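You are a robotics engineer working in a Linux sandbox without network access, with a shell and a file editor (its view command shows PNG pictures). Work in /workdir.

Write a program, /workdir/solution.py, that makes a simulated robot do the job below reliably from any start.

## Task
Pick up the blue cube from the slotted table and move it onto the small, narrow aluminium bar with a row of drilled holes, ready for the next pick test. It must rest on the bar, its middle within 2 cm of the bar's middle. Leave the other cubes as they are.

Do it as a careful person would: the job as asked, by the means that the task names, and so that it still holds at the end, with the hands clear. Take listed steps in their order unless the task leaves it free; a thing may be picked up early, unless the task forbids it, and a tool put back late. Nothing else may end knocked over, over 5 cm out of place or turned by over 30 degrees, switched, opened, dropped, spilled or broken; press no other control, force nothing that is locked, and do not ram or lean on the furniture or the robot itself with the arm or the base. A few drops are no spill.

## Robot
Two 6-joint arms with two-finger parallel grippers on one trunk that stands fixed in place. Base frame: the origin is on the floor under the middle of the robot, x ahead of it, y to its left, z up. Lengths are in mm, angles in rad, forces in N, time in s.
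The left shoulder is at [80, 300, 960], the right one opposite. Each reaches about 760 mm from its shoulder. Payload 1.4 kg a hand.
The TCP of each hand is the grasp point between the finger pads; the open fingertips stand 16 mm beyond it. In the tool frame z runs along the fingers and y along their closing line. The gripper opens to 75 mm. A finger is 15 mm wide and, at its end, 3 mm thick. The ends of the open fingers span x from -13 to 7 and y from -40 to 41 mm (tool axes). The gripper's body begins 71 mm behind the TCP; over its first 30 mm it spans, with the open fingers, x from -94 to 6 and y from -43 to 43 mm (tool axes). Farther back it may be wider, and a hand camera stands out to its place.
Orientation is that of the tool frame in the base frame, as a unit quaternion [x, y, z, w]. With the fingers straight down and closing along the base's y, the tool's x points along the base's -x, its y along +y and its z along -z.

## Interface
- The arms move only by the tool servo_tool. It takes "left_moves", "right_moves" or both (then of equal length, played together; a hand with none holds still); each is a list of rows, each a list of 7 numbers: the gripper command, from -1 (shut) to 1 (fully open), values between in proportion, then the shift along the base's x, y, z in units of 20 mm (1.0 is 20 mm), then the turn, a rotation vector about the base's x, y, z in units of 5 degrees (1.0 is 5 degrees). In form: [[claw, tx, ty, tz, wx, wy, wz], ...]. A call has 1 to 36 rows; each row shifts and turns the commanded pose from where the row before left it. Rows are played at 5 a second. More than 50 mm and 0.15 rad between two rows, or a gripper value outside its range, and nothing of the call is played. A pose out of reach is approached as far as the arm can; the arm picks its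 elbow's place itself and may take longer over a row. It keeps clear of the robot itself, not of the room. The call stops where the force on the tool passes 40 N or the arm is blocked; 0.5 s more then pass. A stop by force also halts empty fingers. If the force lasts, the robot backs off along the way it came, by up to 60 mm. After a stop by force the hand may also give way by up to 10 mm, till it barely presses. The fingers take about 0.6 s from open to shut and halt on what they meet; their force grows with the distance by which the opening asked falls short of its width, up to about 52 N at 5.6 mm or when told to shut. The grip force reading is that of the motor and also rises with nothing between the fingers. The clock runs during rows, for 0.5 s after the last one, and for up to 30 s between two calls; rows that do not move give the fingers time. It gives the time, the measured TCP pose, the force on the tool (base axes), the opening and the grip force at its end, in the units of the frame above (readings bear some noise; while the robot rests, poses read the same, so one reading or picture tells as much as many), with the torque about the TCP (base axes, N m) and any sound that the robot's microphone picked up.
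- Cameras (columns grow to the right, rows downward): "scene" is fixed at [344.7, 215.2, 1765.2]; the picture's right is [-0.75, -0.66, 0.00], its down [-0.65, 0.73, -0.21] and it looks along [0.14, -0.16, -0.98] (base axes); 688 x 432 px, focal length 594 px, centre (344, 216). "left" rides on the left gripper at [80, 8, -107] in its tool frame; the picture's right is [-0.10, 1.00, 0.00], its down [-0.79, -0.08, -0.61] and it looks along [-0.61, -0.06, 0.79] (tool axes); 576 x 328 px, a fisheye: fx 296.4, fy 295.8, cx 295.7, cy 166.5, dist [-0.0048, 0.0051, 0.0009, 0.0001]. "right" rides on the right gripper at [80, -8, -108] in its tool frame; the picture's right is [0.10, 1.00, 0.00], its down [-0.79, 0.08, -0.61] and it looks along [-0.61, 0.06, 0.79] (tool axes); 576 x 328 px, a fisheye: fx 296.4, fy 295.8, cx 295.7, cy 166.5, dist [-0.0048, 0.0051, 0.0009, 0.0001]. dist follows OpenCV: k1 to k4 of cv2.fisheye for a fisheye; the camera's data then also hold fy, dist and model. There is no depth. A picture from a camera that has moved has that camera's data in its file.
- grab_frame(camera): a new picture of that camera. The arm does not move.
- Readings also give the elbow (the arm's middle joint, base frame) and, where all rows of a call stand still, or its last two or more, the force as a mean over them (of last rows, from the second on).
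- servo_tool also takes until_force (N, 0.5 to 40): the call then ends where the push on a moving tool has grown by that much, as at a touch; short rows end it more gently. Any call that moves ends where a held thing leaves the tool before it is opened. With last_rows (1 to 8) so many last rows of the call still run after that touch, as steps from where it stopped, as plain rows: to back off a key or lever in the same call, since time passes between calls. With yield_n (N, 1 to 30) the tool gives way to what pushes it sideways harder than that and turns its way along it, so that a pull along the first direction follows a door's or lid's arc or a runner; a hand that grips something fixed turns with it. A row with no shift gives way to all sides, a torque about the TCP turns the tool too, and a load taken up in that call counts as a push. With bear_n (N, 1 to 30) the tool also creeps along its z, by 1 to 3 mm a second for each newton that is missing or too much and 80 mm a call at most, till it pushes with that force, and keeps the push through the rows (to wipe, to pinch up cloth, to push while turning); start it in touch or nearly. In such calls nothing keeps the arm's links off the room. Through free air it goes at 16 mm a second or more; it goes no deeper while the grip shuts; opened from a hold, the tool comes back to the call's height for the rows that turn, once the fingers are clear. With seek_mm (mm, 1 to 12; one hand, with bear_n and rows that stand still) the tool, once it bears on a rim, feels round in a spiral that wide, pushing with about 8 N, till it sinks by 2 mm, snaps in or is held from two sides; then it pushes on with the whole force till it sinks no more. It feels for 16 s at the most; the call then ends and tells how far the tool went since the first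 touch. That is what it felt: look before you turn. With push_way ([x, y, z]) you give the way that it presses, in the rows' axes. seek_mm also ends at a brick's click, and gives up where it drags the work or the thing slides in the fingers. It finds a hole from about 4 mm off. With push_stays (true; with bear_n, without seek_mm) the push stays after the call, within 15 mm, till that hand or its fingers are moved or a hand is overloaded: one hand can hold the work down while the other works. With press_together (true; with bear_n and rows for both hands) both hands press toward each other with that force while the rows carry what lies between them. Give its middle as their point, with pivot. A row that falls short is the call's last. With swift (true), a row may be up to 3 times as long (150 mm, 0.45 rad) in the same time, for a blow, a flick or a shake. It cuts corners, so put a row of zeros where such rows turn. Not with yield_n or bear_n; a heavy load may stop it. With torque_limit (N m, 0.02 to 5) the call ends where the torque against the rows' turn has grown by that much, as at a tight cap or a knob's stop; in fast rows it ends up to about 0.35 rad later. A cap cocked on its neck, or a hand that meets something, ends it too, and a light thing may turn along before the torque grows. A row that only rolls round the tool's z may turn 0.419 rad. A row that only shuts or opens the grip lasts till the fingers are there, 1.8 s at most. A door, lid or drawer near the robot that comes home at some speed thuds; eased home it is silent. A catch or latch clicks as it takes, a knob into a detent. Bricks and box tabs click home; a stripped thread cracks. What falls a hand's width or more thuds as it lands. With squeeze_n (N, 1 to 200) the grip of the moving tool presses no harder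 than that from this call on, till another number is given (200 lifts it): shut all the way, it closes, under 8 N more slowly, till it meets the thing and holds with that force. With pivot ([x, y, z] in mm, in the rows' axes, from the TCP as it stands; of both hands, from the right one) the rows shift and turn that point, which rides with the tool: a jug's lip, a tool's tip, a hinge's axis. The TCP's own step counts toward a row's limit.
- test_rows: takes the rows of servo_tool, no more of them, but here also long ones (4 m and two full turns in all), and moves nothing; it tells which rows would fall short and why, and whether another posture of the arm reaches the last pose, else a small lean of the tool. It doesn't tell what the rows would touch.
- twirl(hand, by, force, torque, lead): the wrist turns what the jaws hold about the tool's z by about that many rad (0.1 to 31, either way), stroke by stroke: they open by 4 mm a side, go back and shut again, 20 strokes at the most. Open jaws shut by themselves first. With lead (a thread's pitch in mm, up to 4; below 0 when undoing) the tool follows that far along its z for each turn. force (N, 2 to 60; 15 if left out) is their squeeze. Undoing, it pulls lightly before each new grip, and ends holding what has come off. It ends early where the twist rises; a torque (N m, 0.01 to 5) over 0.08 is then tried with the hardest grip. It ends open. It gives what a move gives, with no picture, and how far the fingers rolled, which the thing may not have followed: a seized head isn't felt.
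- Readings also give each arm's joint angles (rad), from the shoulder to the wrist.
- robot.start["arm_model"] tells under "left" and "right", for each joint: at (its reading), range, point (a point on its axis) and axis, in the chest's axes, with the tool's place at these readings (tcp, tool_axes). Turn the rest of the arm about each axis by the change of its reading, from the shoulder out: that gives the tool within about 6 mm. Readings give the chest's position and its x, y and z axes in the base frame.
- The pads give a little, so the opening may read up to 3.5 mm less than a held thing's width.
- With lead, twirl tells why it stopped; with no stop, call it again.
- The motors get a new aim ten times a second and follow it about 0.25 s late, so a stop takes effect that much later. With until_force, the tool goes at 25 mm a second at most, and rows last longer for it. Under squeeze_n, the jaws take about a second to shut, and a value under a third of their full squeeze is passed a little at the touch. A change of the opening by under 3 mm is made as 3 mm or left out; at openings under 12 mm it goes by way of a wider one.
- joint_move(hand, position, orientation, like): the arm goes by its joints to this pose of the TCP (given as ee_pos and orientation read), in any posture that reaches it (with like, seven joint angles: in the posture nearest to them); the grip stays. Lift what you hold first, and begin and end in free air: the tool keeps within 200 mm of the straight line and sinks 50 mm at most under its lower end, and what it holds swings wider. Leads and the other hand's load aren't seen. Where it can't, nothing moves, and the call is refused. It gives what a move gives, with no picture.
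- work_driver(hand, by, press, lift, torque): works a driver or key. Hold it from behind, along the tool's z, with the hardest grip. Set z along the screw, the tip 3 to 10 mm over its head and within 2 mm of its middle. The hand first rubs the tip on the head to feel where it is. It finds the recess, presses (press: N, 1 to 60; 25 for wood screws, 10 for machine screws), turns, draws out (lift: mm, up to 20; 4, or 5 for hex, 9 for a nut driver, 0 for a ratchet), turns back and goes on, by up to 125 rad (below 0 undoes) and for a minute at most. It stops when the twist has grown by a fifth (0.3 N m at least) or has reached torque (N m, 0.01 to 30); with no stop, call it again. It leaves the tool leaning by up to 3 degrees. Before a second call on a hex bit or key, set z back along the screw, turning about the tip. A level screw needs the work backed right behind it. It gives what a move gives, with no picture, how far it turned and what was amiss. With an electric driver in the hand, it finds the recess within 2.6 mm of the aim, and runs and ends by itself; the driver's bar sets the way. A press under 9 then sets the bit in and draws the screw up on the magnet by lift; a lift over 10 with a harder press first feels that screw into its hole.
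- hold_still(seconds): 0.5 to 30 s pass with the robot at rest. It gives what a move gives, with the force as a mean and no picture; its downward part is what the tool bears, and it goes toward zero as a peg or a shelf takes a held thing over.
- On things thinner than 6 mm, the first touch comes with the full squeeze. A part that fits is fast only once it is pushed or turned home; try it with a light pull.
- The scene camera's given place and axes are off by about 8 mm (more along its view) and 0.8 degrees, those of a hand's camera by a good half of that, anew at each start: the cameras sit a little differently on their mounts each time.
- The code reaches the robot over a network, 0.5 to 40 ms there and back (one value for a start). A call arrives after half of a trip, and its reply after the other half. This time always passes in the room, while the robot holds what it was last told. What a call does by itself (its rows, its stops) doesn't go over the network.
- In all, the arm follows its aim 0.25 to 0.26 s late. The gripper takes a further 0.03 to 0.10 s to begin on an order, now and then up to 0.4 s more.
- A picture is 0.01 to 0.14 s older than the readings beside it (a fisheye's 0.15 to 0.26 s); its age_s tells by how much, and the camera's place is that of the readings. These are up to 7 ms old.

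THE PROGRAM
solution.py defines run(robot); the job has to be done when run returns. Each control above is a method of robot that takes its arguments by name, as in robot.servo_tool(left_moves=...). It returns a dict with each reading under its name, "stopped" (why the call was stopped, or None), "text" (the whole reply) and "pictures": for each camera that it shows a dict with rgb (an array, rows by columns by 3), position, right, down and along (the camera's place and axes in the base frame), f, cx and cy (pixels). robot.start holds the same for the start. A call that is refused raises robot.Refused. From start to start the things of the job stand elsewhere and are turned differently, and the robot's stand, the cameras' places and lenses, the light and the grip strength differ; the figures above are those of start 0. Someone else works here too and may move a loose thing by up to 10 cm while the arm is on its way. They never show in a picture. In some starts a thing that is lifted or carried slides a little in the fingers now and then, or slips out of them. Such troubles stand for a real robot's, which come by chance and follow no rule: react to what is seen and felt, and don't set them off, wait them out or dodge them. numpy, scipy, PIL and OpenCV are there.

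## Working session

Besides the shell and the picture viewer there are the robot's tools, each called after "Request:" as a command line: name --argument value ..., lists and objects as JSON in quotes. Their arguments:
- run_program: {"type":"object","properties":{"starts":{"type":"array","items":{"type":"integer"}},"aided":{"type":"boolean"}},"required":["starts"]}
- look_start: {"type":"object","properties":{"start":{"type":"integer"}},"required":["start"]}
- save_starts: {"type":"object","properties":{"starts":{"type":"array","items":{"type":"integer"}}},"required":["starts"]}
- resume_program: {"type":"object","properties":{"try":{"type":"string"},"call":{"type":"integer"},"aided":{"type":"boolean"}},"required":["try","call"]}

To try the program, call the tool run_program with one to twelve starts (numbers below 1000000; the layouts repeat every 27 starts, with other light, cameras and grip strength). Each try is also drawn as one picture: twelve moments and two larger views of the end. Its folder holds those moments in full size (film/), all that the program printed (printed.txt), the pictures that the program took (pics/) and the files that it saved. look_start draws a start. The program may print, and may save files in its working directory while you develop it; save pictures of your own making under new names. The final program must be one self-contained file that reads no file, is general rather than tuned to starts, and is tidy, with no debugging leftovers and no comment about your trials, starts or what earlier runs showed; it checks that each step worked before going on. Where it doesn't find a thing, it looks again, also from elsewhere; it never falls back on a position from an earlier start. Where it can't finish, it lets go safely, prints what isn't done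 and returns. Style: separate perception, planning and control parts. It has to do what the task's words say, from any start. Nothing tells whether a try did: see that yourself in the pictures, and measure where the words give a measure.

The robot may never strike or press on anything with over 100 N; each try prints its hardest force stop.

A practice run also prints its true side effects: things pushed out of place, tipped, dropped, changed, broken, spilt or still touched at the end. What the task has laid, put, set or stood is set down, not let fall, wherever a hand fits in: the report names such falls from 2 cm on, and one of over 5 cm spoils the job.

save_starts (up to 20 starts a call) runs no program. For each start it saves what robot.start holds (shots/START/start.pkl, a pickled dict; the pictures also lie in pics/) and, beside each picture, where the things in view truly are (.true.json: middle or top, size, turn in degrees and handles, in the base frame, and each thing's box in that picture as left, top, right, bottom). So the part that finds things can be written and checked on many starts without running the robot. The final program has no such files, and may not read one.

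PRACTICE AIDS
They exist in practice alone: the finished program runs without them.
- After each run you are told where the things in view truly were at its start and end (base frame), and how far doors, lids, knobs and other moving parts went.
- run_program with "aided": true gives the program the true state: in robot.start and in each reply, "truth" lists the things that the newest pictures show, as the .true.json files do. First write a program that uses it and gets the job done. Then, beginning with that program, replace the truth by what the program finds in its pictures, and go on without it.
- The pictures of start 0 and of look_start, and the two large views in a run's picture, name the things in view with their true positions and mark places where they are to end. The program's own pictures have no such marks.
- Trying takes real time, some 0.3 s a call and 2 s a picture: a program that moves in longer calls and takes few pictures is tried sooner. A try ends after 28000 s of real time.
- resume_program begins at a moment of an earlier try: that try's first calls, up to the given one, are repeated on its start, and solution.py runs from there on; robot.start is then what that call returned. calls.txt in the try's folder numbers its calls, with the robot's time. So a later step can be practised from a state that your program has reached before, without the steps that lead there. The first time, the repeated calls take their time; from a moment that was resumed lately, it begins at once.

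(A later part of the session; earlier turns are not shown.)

View /workdir/runs/009_start212/film.png

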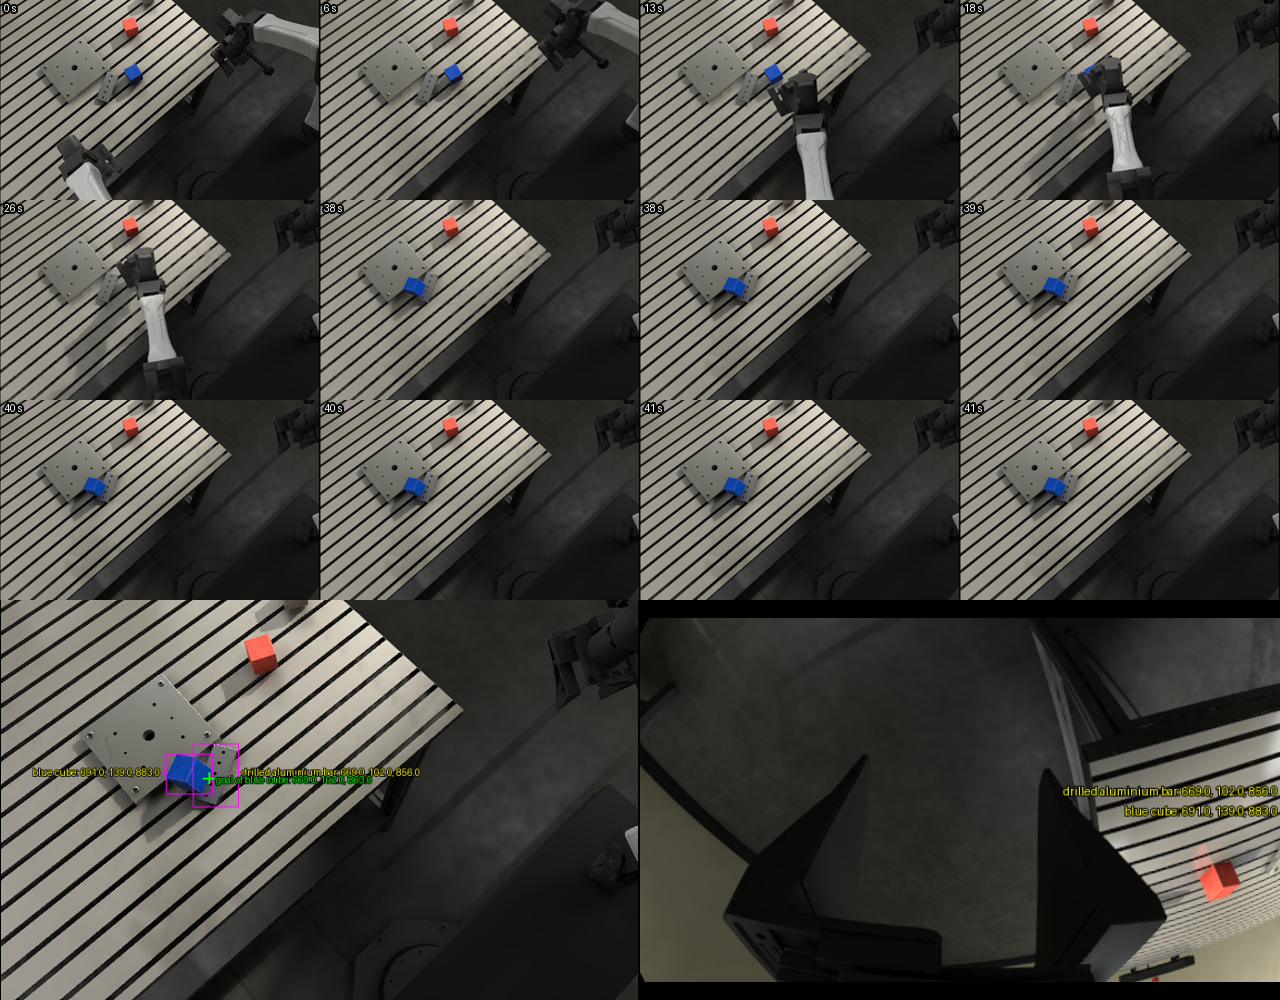

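```bash
cd /workdir && wc -l src/* && cat build.sh && cat src/a_head.py && cat src/c_plan.py
```

```text
   99 src/a_head.py
  527 src/b_perc.py
  248 src/c_plan.py
  352 src/d_ctrl.py
   14 src/y_slip.py
   45 src/z_dev.py
 1285 total
cd /workdir; cat src/a_head.py src/b_perc.py src/c_plan.py src/d_ctrl.py > perc.py
if [ "$1" = dev ]; then cat perc.py src/z_dev.py $2 > solution.py; else cp perc.py solution.py; fi
"""Moves the blue cube from the slotted table onto the middle of the drilled aluminium bar.

The scene camera gives the overview. Close work is guided by the hand cameras, which are
levelled on the table's slots and located on the gripper by the fingertips in their pictures.
Lengths are in mm, angles in rad.
"""
import math
from dataclasses import dataclass, replace
from functools import partial
from itertools import product

import cv2
import numpy as np
from scipy import ndimage
from scipy.spatial.transform import Rotation

# The things.
CUBE = 50.0
BAR_LENGTH, BAR_WIDTH, BAR_HEIGHT = 114.0, 46.0, 12.0
HOLES = 22.6 * np.arange(-2, 3)
SLOT_PITCH, SLOT_WIDTH = 50.0, 10.0
FIXTURE_HEIGHT = 28.0
TABLE_HEIGHTS = np.arange(700.0, 1000.0, 8.0)

# The gripper, in the tool frame.
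FINGERTIP = np.array([6.0, 39.0, 16.0])
CAMERA_PLACE = np.array([80.0, 0.0, -107.0])
CAMERA_RADIUS = 16.0
OPEN, SHUT = 1.0, -1.0

# The job.
TOLERANCE = 20.0    # allowed distance between the middles of cube and bar
WELL_PLACED = 12.0  # beyond this the cube is set down anew
CARRY_HEIGHT = 44.0  # of the cube's underside over a clear table
SAG = 22.0           # the most by which the soft joints let the tool hang under its aim
ROUNDS = 8


# ======================================================================================
# Geometry
# ======================================================================================

UP = np.array([0.0, 0.0, 1.0])
CUBE_SYMMETRIES = np.round(Rotation.create_group("O").as_matrix())


def wrap(value, period=2 * np.pi):
    return (value + period / 2) % period - period / 2


def unit(vectors):
    return vectors / np.maximum(np.linalg.norm(vectors, axis=-1, keepdims=True), 1e-9)


def level_distance(first, second):
    return np.linalg.norm(first[..., :2] - second[..., :2], axis=-1)


def turn(rotation_vector):
    return Rotation.from_rotvec(rotation_vector).as_matrix()


def turn_between(first, second):
    """Rotation vector that takes the first set of axes to the second."""
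    return Rotation.from_matrix(second @ first.T).as_rotvec()


@dataclass(frozen=True)
class Pose:
    position: np.ndarray
    axes: np.ndarray

    @classmethod
    def upright(cls, position, heading):
        return cls(np.array(position, float), turn(UP * heading))

    @property
    def heading(self):
        return math.atan2(self.axes[1, 0], self.axes[0, 0])

    def __matmul__(self, other):
        return Pose(self.apply(other.position), self.axes @ other.axes)

    def apply(self, points):
        return self.position + np.asarray(points) @ self.axes.T

    def inverse(self):
        return Pose(-self.position @ self.axes, self.axes.T)

    def shifted(self, shift):
        return Pose(self.position + shift, self.axes)


def relabelled(cube, axes):
    """The same cube, with its edges named so that they lie nearest to the given axes."""
    options = cube.axes @ CUBE_SYMMETRIES
    return Pose(cube.position, options[np.argmax((options * axes).sum(axis=(1, 2)))])


# ======================================================================================
# Planning
# ======================================================================================

TILTS = np.radians([5, 15, 20, 25, 30, 35, 40, 44, 48, 51, 54, 57])
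EASY_TILT = math.radians(25)
PLANNED_SLACK, LEAST_SLACK = 12.0, 4.0  # spare reach asked of a plan, and of a move
RELAY_COST = 45.0
SLIGHT_LEANS = (0.0, 0.1, -0.1, 0.2, -0.2)  # at which a cube that has turned in the fingers may be set down
ALL_LEANS = SLIGHT_LEANS + (0.35, -0.35, 0.5, -0.5)


class Arm:
    """An arm's reach, and how its true tool pose differs from the one that its motors report."""

    def __init__(self, name, model, chest):
        self.name = name
        joints, axes = chest + np.array(model["point"]), np.array(model["axis"])
        tool = Pose(chest + model["tcp"], np.array(model["tool_axes"]).T)
        wrist = joints[6] + axes[6] * ((joints[5] - joints[6]) @ axes[6])
        self.base = np.array([*joints[0, :2], joints[1, 2]])
        self._wrist = tool.inverse().apply(wrist)
        self._links = np.linalg.norm(np.diff([self.base, *joints[[1, 3, 4]], wrist], axis=0), axis=1)
        self._senses = np.sign([axes[0, 2], axes[1, 1], axes[3, 1], axes[4, 1], axes[5, 0], axes[6, 2]])
        self._travel = np.delete(np.array(model["range"]).T - model["at"], 2, axis=1)
        self._rest = self._posture(tool)[0]
        self._twist = np.zeros(3)  # turns with the arm about its base
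        self._rise = 0.0

    def _posture(self, tool):
        """Joint angles, up to fixed offsets, and how much farther the elbow could stretch."""
        offset, upper, fore, hand = self._links
        x, y, z = tool.apply(self._wrist) - self.base
        bearing = math.atan2(y, x)
        ahead = math.cos(bearing) * tool.axes[0] + math.sin(bearing) * tool.axes[1]
        aside = math.cos(bearing) * tool.axes[1] - math.sin(bearing) * tool.axes[0]
        pitch = math.atan2(-ahead[2], -tool.axes[2, 2])
        swing, roll = math.atan2(aside[2], math.hypot(*aside[:2])), math.atan2(-aside[0], aside[1])
        out, up = math.hypot(x, y) - offset + hand * math.sin(pitch), z + hand * math.cos(pitch)
        span = math.hypot(out, up)
        elbow = math.acos(max(-1.0, min(1.0, (span ** 2 - upper ** 2 - fore ** 2) / (2 * upper * fore))))
        shoulder = -math.atan2(up, out) - math.atan2(fore * math.sin(elbow), upper + fore * math.cos(elbow))
        return np.array([bearing, shoulder, elbow, pitch - shoulder - elbow, swing, roll]), upper + fore - span

    def bearing(self, point):
        return math.atan2(point[1] - self.base[1], point[0] - self.base[0])

    def _correction(self, point):
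        bearing, (x, y, z) = self.bearing(point), self._twist
        return turn([x * math.cos(bearing) - y * math.sin(bearing), x * math.sin(bearing) + y * math.cos(bearing), z])

    def learn(self, reported, true):
        self._twist = turn(-UP * self.bearing(true.position)) @ turn_between(reported.axes, true.axes)
        self._rise = true.position[2] - reported.position[2]

    def as_true(self, tool):
        return Pose(tool.position + UP * self._rise, self._correction(tool.position) @ tool.axes)

    def as_reported(self, tool):
        return Pose(tool.position - UP * self._rise, self._correction(tool.position).T @ tool.axes)

    def slack(self, tool):
        """Spare reach at a true tool pose; 0.01 rad to a joint's stop counts as 1 mm."""
        angles, stretch = self._posture(self.as_reported(tool))
        moved = self._senses * wrap(angles - self._rest)
        return min(stretch, 100 * min((moved - self._travel[0]).min(), (self._travel[1] - moved).min()))


@dataclass(frozen=True)
class Choice:
    cost: float
    pose: Pose
    arm: Arm


def cheapest(choices):
    return min((choice for choice in choices if choice and choice.cost < math.inf),
               key=lambda choice: choice.cost, default=None)


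def grasp_on_cube(tilt):
    """The tool's pose in the cube's frame, its fingers tilted forward from straight down."""
    axes = turn([0, -tilt, 0]) @ np.diag([-1.0, 1.0, -1.0])
    rise = CAMERA_RADIUS + 14 - CUBE / 2 - (axes @ CAMERA_PLACE)[2]
    return Pose(np.array([np.interp(tilt, (0.6, 0.9), (0, -6)), 0, np.clip(rise, 2, 12)]), axes)


GRASPS = [(tilt, grasp_on_cube(tilt)) for tilt in TILTS]


def backed_off(tool, distance):
    return tool.shifted(-tool.axes[:, 2] * distance)


def hovering(tool, rise=70.0):
    """Raised and drawn back, so that the hand camera keeps the tool's place in view."""
    back = -unit(tool.axes[:, 2] - 0.2 * tool.axes[:, 0])
    return tool.shifted(rise * np.array([*back[:2] / max(back[2], 0.6), 1.0]))


def pose_cost(arm, tool, table, slack_needed):
    """How awkward it is to take or leave the cube with the tool there; infinite if it can't be done."""
    slack = arm.slack(tool.shifted(UP * CARRY_HEIGHT))
    camera = tool.apply(CAMERA_PLACE)
    headroom = camera[2] - CAMERA_RADIUS - table.z
    if slack < slack_needed or headroom < 8 or min(arm.slack(tool), arm.slack(hovering(tool))) < LEAST_SLACK:
        return math.inf
    camera_crowded = table.height_near(camera, 50) > headroom - 8
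    fingers_crowded = table.height_near(tool.apply([FINGERTIP, FINGERTIP * [1, -1, 1]]), 25) > BAR_HEIGHT
    return 200 / slack + 150 * camera_crowded + 60 * fingers_crowded


def standing(position, heading, lean):
    """The cube tipped on a lower edge, so that it settles in that upright pose when it is let go."""
    edge, axes = CUBE / 2 * np.array([np.sign(lean), 0.0, -1.0]), turn([0, lean, 0])
    return Pose.upright(position, heading) @ Pose(edge - axes @ edge, axes)


def first_plan(planner, leans):
    """What the planner gives for the first of the leans at which it finds a way; or None."""
    return next(filter(None, map(planner, leans)), None)


def plan_set_down(arm, grasp, bar, table, slack_needed, lean=0.0):
    """The best pose of the cube on the bar, square with it where the reach allows."""
    bearing = arm.bearing(bar.position)
    choices = []
    for skew in np.radians(np.arange(0, 360, 10)):
        aside = abs(wrap(bar.heading + skew - bearing))
        if aside < 1.0:
            cube = standing(bar.position + UP * CUBE / 2, bar.heading + skew, lean)
            cost = pose_cost(arm, cube @ grasp, table, slack_needed) + 8 * abs(wrap(skew, np.pi / 2)) + 2 * aside
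            choices.append(Choice(cost, cube, arm))
    return cheapest(choices)


def delivery_costs(arms, bar, table, otherwise):
    """For each arm and tilt, what it takes to get a cube so held onto the bar."""
    costs = {}
    for arm, (tilt, grasp) in product(arms, GRASPS):
        set_down = plan_set_down(arm, grasp, bar, table, LEAST_SLACK + 2)
        costs[arm, tilt] = min(set_down.cost, otherwise) if set_down else otherwise
    return costs


def plan_grasp(arms, cube, table, onward_costs):
    """The best arm and tool pose for taking the cube, given what each hold costs from there on."""
    choices = []
    for arm, quarter in product(arms, range(4)):
        side = cube @ Pose.upright(np.zeros(3), quarter * np.pi / 2)
        aside = abs(wrap(side.heading - arm.bearing(cube.position)))
        for tilt, grasp in GRASPS:
            if aside < 1.7 and onward_costs[arm, tilt] < math.inf:
                tool = side @ grasp
                cost = pose_cost(arm, tool, table, LEAST_SLACK) + 120 * (tilt - EASY_TILT) ** 2 + 5 * aside
                choices.append(Choice(cost + onward_costs[arm, tilt], tool, arm))
    return cheapest(choices)


def free_spots(table, around, radius):
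    """Places for the cube's middle on the clear table, well inside its edges."""
    steps = np.arange(-radius, radius + 1, 50)
    spots = (np.array([around[0] + x, around[1] + y, table.z + CUBE / 2]) for x, y in product(steps, steps))
    return [spot for spot in spots if table.inset(spot) > 40 and not table.height_near(spot, 85)]


def table_set_downs(arm, grasp, table, around, radius, lean=0.0):
    for spot, aside in product(free_spots(table, around, radius), np.radians([-30, -15, 0, 15, 30])):
        cube = standing(spot, arm.bearing(spot) + aside, lean)
        cost = pose_cost(arm, cube @ grasp, table, PLANNED_SLACK) + 0.03 * level_distance(spot, around)
        if cost < math.inf:
            yield Choice(cost, cube, arm)


def plan_put_aside(arm, grasp, cube, table):
    """The nearest free pose on the table for the held cube."""
    return first_plan(lambda lean: cheapest(table_set_downs(arm, grasp, table, cube.position, 250, lean)), ALL_LEANS)


def plan_relay(arm, grasp, cube, arms, bar, table):
    """A pose on the table from which the cube can be taken anew and brought to the bar."""
    onward_costs = delivery_costs(arms, bar, table, math.inf)
    choices = []
    for choice in table_set_downs(arm, grasp, table, cube.position, 400):
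        onward = plan_grasp(arms, choice.pose, table, onward_costs)
        choices.append(onward and replace(choice, cost=choice.cost + onward.cost))
    return cheapest(choices)


def at_height(cube, table, height):
    """The cube with its underside that high over the table."""
    return cube.shifted(UP * (table.z + height + CUBE / 2 - cube.position[2]))


def plan_carry(start, end, grasp, table):
    """Tool poses that raise the cube just clear of all on its way and then take it over the end pose."""
    height, swing = CARRY_HEIGHT, wrap(end.heading - start.heading)
    for part in np.linspace(0, 1, 15):
        cube = Pose.upright(start.position + part * (end.position - start.position), start.heading + part * swing)
        camera = (at_height(cube, table, 0) @ grasp).apply(CAMERA_PLACE)
        headroom = camera[2] - CAMERA_RADIUS - table.z
        height = max(height, SAG + max(table.height_near(cube.position, 60), table.height_near(camera, 50) - headroom))
    return [at_height(cube, table, height) @ grasp for cube in (start, end)]


def plan_bar_views(arm, lens, grasp, placed, bar, table):
    """Poses of the held cube from which to look for the bar: right over it, then on different sides.

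    lens is a view of the hand camera, in the tool frame.
    """
    yield placed
    holes = np.vstack([hole_places(bar) + [x, y, 0] for x, y in product((-8, 0, 8), repeat=2)])
    choices = []
    for ahead, aside in product(range(-40, 61, 20), range(-80, 81, 20)):
        cube = at_height(placed.shifted(placed.axes @ [ahead, aside, 0]), table, CARRY_HEIGHT)
        tool = cube @ grasp
        beneath = table.height_near(cube.position, 55)
        if arm.slack(tool) < LEAST_SLACK or beneath > FIXTURE_HEIGHT:
            continue
        targets = tool.inverse().apply(holes)
        sight = np.linspace(lens.camera.position, targets, 50)
        through_cube = np.abs(grasp.apply(sight)).max(axis=-1) < CUBE / 2 + 3
        through_fingers = np.all(np.abs(sight - [0, 0, -40]) < [15, 50, 58], axis=-1)
        hidden = ~lens.contains(lens.project(targets), 15) | (through_cube | through_fingers).any(axis=0)
        risk = 0.02 * max(0.0, 15 - table.inset(cube.position)) + 0.2 * (beneath > BAR_HEIGHT)
        if hidden.mean() + risk < 0.9:
            choices.append(Choice(hidden.mean() + risk + 0.002 * math.hypot(ahead, aside), cube, arm))
    for _ in range(3):
        if choices:
            cube = cheapest(choices).pose
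            choices = [choice for choice in choices if level_distance(choice.pose.position, cube.position) > 65]
            yield cube


def posture(arm, outward, distance, z, tilt):
    """A tool pose with the arm swung outward by that angle."""
    frame = Pose.upright([*arm.base[:2], z], outward * np.sign(arm.base[1]))
    return frame @ Pose(np.array([distance, 0.0, 0.0]), grasp_on_cube(tilt).axes)


def parking_pose(arm):
    return posture(arm, 0.45, 270, arm.base[2] + 40, 0.1)


def lookout_poses(arm, table):
    return [posture(arm, outward, 400, table.z + 125, 0.2) for outward in (0.15, -0.35, -0.85)]
```

```bash
cd /workdir && cat src/d_ctrl.py
```

```text
# ======================================================================================
# Control
# ======================================================================================

class Setback(Exception):
    """A step didn't work; the job goes on from a fresh overview."""


class Hand:
    """Moves one gripper in true poses and takes calibrated pictures with its camera."""

    def __init__(self, robot, name):
        self.robot, self.name = robot, name
        self.arm = Arm(name, robot.start["arm_model"][name], np.array(robot.start["chest position"]))
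        self.grasp = None  # the tool's pose in the frame of the cube, while that is held
        self.levelled = False
        self.parked = False
        self._read(robot.start)
        self._aim, self._grip = self._reported, OPEN
        view = View.of(robot.start["pictures"][name])
        self._given_mount = self._reported.inverse() @ view.camera
        self._finger_pictures = []
        self._calibrate_mount(view)

    @property
    def pose(self):
        return self.arm.as_true(self._reported)

    @property
    def cube(self):
        return self.pose @ self.grasp.inverse()

    def _read(self, reply):
        self._reported = Pose(np.array(reply[f"{self.name}_ee_pos"]),
                              Rotation.from_quat(reply[f"{self.name}_orientation"]).as_matrix())
        self.opening = reply[f"{self.name}_grip_width"]

    def _calibrate_mount(self, view):
        self._finger_pictures.append(np.log(view.grey(0.7) + 8))
        shift = find_mount_shift(replace(view, camera=self._given_mount), np.mean(self._finger_pictures, axis=0))
        self.lens = replace(view, camera=self._given_mount.shifted(shift))

    def look(self, table):
        """A new picture in the true frame; the slots in it update what is known of the tool's pose."""
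        view = View.of(self.robot.grab_frame(camera=self.name)["pictures"][self.name])
        self._reported = view.camera @ self._given_mount.inverse()
        if self.opening > 74 and len(self._finger_pictures) < 3:
            self._calibrate_mount(view)
        view = replace(view, camera=self.pose @ self.lens.camera)
        height = view.camera.position[2] - table.z
        spread, doubt = (18, 0.06) if self.levelled else (50, 0.18)
        if height > spread + 25:
            slots = fit_slots(view, np.geomspace(height - spread, height + spread, 50), table.slot_heading, doubt)
            if slots:
                tool = Pose(self.pose.position, slots.correction @ self.pose.axes)
                rise = table.z + slots.height - (tool @ self.lens.camera).position[2]
                self.arm.learn(self._reported, tool.shifted(UP * rise))
                self.levelled = True
        return replace(view, camera=self.pose @ self.lens.camera)

    def _drive(self, shift, rotation=np.zeros(3), step=10.0, pause=1):
        """Shifts and turns the aim evenly, by at most step mm a row, then waits for some rows."""
        count = max(1, math.ceil(max(np.linalg.norm(shift), 230 * np.linalg.norm(rotation)) / step))
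        row = np.concatenate([shift / 20, np.degrees(rotation) / 5]) / count
        rows = [[self._grip, *row.tolist()]] * count + [[self._grip] + [0.0] * 6] * pause
        self._aim = Pose(self._aim.position + shift, turn(rotation) @ self._aim.axes)
        self.parked = False
        for first in range(0, len(rows), 36):
            reply = self.robot.servo_tool(**{f"{self.name}_moves": rows[first:first + 36]})
            self._read(reply)
            if reply["stopped"]:
                self._aim = self._reported
            if self.grasp and self.opening < CUBE - 8:
                self.grasp = None
                raise Setback("the cube slipped out of the fingers")
            if reply["stopped"]:
                raise Setback(f"the {self.name} arm was stopped: {reply['stopped']}")

    def move(self, goal, step=25.0, pause=1):
        goal = self.arm.as_reported(goal)
        self._drive(goal.position - self._aim.position, turn_between(self._aim.axes, goal.axes), step, pause)

    def nudge(self, goal, tolerance=(3.0, 3.0, 4.0)):
        """Makes up for the friction by which the soft joints come to rest off their aim."""
        middle = self.arm.as_reported(goal).position
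        for _ in range(4):
            error = goal.position - self.pose.position
            if np.all(np.abs(error) < tolerance):
                break
            lead = np.clip(self._aim.position + error, middle - 14, middle + 14) - self._aim.position
            self._drive(lead * (2 * np.abs(error) > tolerance), step=6.0)

    def set_grip(self, grip):
        self._grip = grip
        self._drive(np.zeros(3), pause=2)

    def lower_onto_support(self, goal):
        """Lowers the tool in short steps toward the goal, till it no longer follows; gives the height left.

        Before the tool has begun to follow, or far above the goal, a stall may be mere friction.
        """
        stalled, under_way, trim = 0.0, False, np.zeros(2)
        for _ in range(40):
            error = goal.position - self.pose.position
            gap = -error[2]
            if gap < -7 or stalled >= (6 if gap < (10 if under_way else 4) else 22):
                break
            step = 5.0 if gap > 9 else 3.0
            sideways = np.clip(trim + 0.6 * error[:2], -6, 6) - trim if gap > 3 and not stalled else np.zeros(2)
            trim += sideways
            self._drive(np.array([*sideways, -step]), pause=0)
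            sunk = goal.position[2] + gap - self.pose.position[2]
            stalled = stalled + step if sunk < 0.4 * step else 0.0
            under_way |= sunk > 0.7 * step
        return self.pose.position[2] - goal.position[2]

    def let_go(self):
        self.grasp = None
        self.set_grip(OPEN)
        if self.opening < 70:
            self.set_grip(OPEN)

    def park(self, rise):
        """Draws the empty hand back and up by that much, then out of the way."""
        if rise > 0:
            self.move(hovering(self.pose, rise), step=12.0, pause=0)
        self._grip = OPEN
        self.move(parking_pose(self.arm))
        self.parked = True


class Job:
    def __init__(self, robot):
        self.robot = robot
        self.hands = {name: Hand(robot, name) for name in ("left", "right")}
        self.arms = [hand.arm for hand in self.hands.values()]
        self.table = self.cube = self.bar = None
        self.offset = np.zeros(3)  # from where the scene camera puts things to where the working hand finds them

    def run(self):
        trouble = None
        for rounds_left in reversed(range(ROUNDS)):
            try:
                self.clear_hands()
                self.survey()
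                distance = level_distance(self.cube.position, self.bar.position)
                if distance < (WELL_PLACED if rounds_left else TOLERANCE):
                    print(f"Done: the blue cube rests on the bar, {distance:.0f} mm from its middle.")
                    return
                trouble = f"it lies {distance:.0f} mm from the bar's middle"
                if rounds_left:
                    self.deliver(self.pick())
            except (Setback, self.robot.Refused) as setback:
                trouble = setback
                print(f"Setback: {setback}.")
        try:
            self.clear_hands()
        except (Setback, self.robot.Refused) as setback:
            print(f"The hands may not be clear: {setback}.")
        print(f"Not done: the blue cube isn't known to rest on the bar; {trouble}.")

    def clear_hands(self):
        for hand in self.hands.values():
            if hand.grasp:
                self.put_aside(hand)
            if not hand.parked:
                hand.park(self.table.z + 110 - hand.pose.position[2] if self.table else 80)

    # ---- Looking ---------------------------------------------------------------------

    def overview(self):
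        for _ in range(3):
            found = find_table(View.of(self.robot.grab_frame(camera="scene")["pictures"]["scene"]))
            if found:
                return found
        raise Setback("the slotted table isn't seen")

    def viewpoints(self):
        """Views from the scene camera, then from the hands as they sweep over the table."""
        for _ in range(2):
            self.table, view = self.overview()
            yield view
        for hand in self.hands.values():
            for pose in lookout_poses(hand.arm, self.table):
                hand.move(pose, pause=2)
                yield hand.look(self.table)
            self.clear_hands()

    def survey(self):
        """Finds the table, the bar and the cube afresh."""
        bar = cube = None
        for view in self.viewpoints():
            new_bar = locate_bar(view, self.table, self.bar)
            new_cube = find_cube(view, self.table)
            bar = new_bar or bar
            if new_cube and bar and lies_over(new_cube, bar):
                new_cube = find_cube(view, self.table, BAR_HEIGHT)
            cube = new_cube or cube
            if bar and cube:
                self.clear_hands()
                self.bar, self.cube = bar, cube
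                self.table = self.table.without(cube.position, CUBE + 5).with_bar(bar)
                return
        raise Setback("the blue cube isn't seen" if bar else "the drilled bar isn't seen")

    def see_cube(self, hand):
        """Measures the resting cube with the hand camera; gives how far it was from where expected."""
        cube = measure_resting_cube(hand.look(self.table), self.cube)
        if cube is None or not hand.levelled:
            raise Setback("the hand camera doesn't show the cube on the table where it was")
        before, self.cube = self.cube, cube
        return level_distance(before.position, cube.position) + CUBE * abs(wrap(cube.heading - before.heading))

    def see_hold(self, hand):
        """Measures how the cube sits in the fingers; gives the view."""
        view = hand.look(self.table)
        cube = measure_held_cube(view, hand.cube)
        if cube:
            hand.grasp = cube.inverse() @ hand.pose
        return view

    # ---- Picking ---------------------------------------------------------------------

    def plan_pick(self, arms):
        if min(delivery_costs(self.arms, self.bar, self.table, math.inf).values()) == math.inf:
            raise Setback("the bar is out of reach")
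        choice = plan_grasp(arms, self.cube, self.table, delivery_costs(arms, self.bar, self.table, RELAY_COST))
        if choice is None:
            raise Setback("the cube is out of reach")
        return self.hands[choice.arm.name], self.cube.inverse() @ choice.pose

    def pick(self):
        """Closes in on the cube, looking at each stage, and grips it; gives the hand that holds it."""
        hand, grasp = self.plan_pick(self.arms)
        surveyed = self.cube.position
        for _ in range(4):
            hand.move(hovering(self.cube @ grasp, 70 if hand.levelled else 85), pause=2)
            surprise = self.see_cube(hand)
            _, grasp = self.plan_pick([hand.arm])
            if surprise < 35 and self.close_in(hand, grasp):
                break
        else:
            raise Setback("the fingers couldn't be lined up with the cube")
        self.offset = (self.cube.position - surveyed) * [1, 1, 0] * (level_distance(self.cube.position, surveyed) < 30)
        hand.set_grip(SHUT)
        if abs(hand.opening - CUBE) > 5:
            hand.let_go()
            raise Setback("the fingers didn't close squarely on the cube")
        closing = hand.pose.axes[:, 1]
        cube = relabelled(self.cube, np.column_stack([np.cross(closing, UP), closing, UP]))
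        hand.grasp = cube.inverse() @ hand.pose
        rise = at_height(cube, self.table, CARRY_HEIGHT).position[2] - cube.position[2]
        hand.move(hand.pose.shifted(UP * max(rise, SAG + 10)), step=8.0, pause=2)
        self.see_hold(hand)
        if hand.cube.position[2] < cube.position[2] + 5:
            hand.lower_onto_support(cube @ hand.grasp)
            hand.let_go()
            raise Setback("the cube didn't come up with the fingers")
        return hand

    def close_in(self, hand, grasp):
        """Brings the open fingers round the cube; False, with them clear of it, if it has moved."""
        hand.move(backed_off(self.cube @ grasp, 60), step=15.0, pause=2)
        if self.see_cube(hand) > 12:
            return False
        goal = self.cube @ grasp
        hand.move(backed_off(goal, 48), step=8.0, pause=0)
        hand.move(goal.shifted(-UP), step=8.0)
        hand.nudge(goal)
        if self.see_cube(hand) > 10:
            hand.move(hovering(hand.pose), step=12.0)
            return False
        goal = self.cube @ grasp
        hand.nudge(goal)
        if np.linalg.norm(goal.position - hand.pose.position) > 12:
            raise Setback("the fingers don't get down round the cube")
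        return True

    # ---- Placing ---------------------------------------------------------------------

    def carry(self, hand, cube):
        """Takes the held cube over that pose; gives the view from there."""
        raised, arrived = plan_carry(hand.cube, cube, hand.grasp, self.table)
        if raised.position[2] > hand.pose.position[2] + 15:
            hand.move(raised, step=8.0, pause=0)
        hand.move(arrived, step=14.0, pause=2)
        return self.see_hold(hand)

    def deliver(self, hand):
        """Sets the cube on the bar or, where this hold doesn't reach it, down for a better one."""
        bar, doubt = self.bar.shifted(self.offset), 15.0
        for _ in range(5):
            choice = first_plan(partial(plan_set_down, hand.arm, hand.grasp, bar, self.table, LEAST_SLACK), SLIGHT_LEANS)
            if choice is None:
                choice = plan_relay(hand.arm, hand.grasp, hand.cube, self.arms, bar, self.table)
                if choice is None:
                    raise Setback("no free place leads on to the bar")
                return self.set_down(hand, choice.pose)
            expected, bar = bar, self.see_bar(hand, choice.pose, bar, doubt)
            if level_distance(bar.position, expected.position) < 4:
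                return self.set_down(hand, choice.pose.shifted(bar.position - expected.position))
            doubt = 8.0
        raise Setback("the cube couldn't be lined up with the bar")

    def see_bar(self, hand, placed, expected, doubt):
        """Carries the cube to the bar and finds that with the hand camera, or at least from above."""
        from_above = None
        for cube in plan_bar_views(hand.arm, hand.lens, hand.grasp, placed, expected, self.table):
            bar = locate_bar(self.carry(hand, cube), self.table, expected, doubt)
            if bar:
                if level_distance(bar.position, expected.position) > 20:
                    self.note_bar(bar.shifted(-self.offset))
                return bar
            from_above = find_bar(self.overview()[1], self.table) or from_above
            if from_above and level_distance(from_above.position, self.bar.position) > 10:
                break
        if from_above is None:
            raise Setback("the bar isn't where it was")
        self.note_bar(from_above)
        return from_above.shifted(self.offset)

    def note_bar(self, bar):
        self.bar, self.table = bar, self.table.with_bar(bar)

    def set_down(self, hand, cube):
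        """Lowers the held cube till it rests in that pose, and only then lets go."""
        for _ in range(3):
            self.carry(hand, cube)
            if np.linalg.norm(turn_between(hand.cube.axes, cube.axes)) < 0.1:
                break
        hand.nudge(cube @ hand.grasp, (3.0, 3.0, math.inf))
        gap = hand.lower_onto_support(cube @ hand.grasp)
        if not -7 <= gap < 15:
            raise Setback("the cube doesn't come to rest at the expected height")
        hand.let_go()

    def put_aside(self, hand):
        """Sets the held cube down on the nearest free place, failing that right where it is."""
        try:
            self.see_hold(hand)
            spot = plan_put_aside(hand.arm, hand.grasp, hand.cube, self.table)
            if spot:
                self.carry(hand, spot.pose)
        except Setback as setback:
            print(f"Setback: {setback}.")
        if hand.grasp:
            hand.lower_onto_support(at_height(hand.cube, self.table, 0) @ hand.grasp)
            hand.let_go()


def run(robot):
    Job(robot).run()
```

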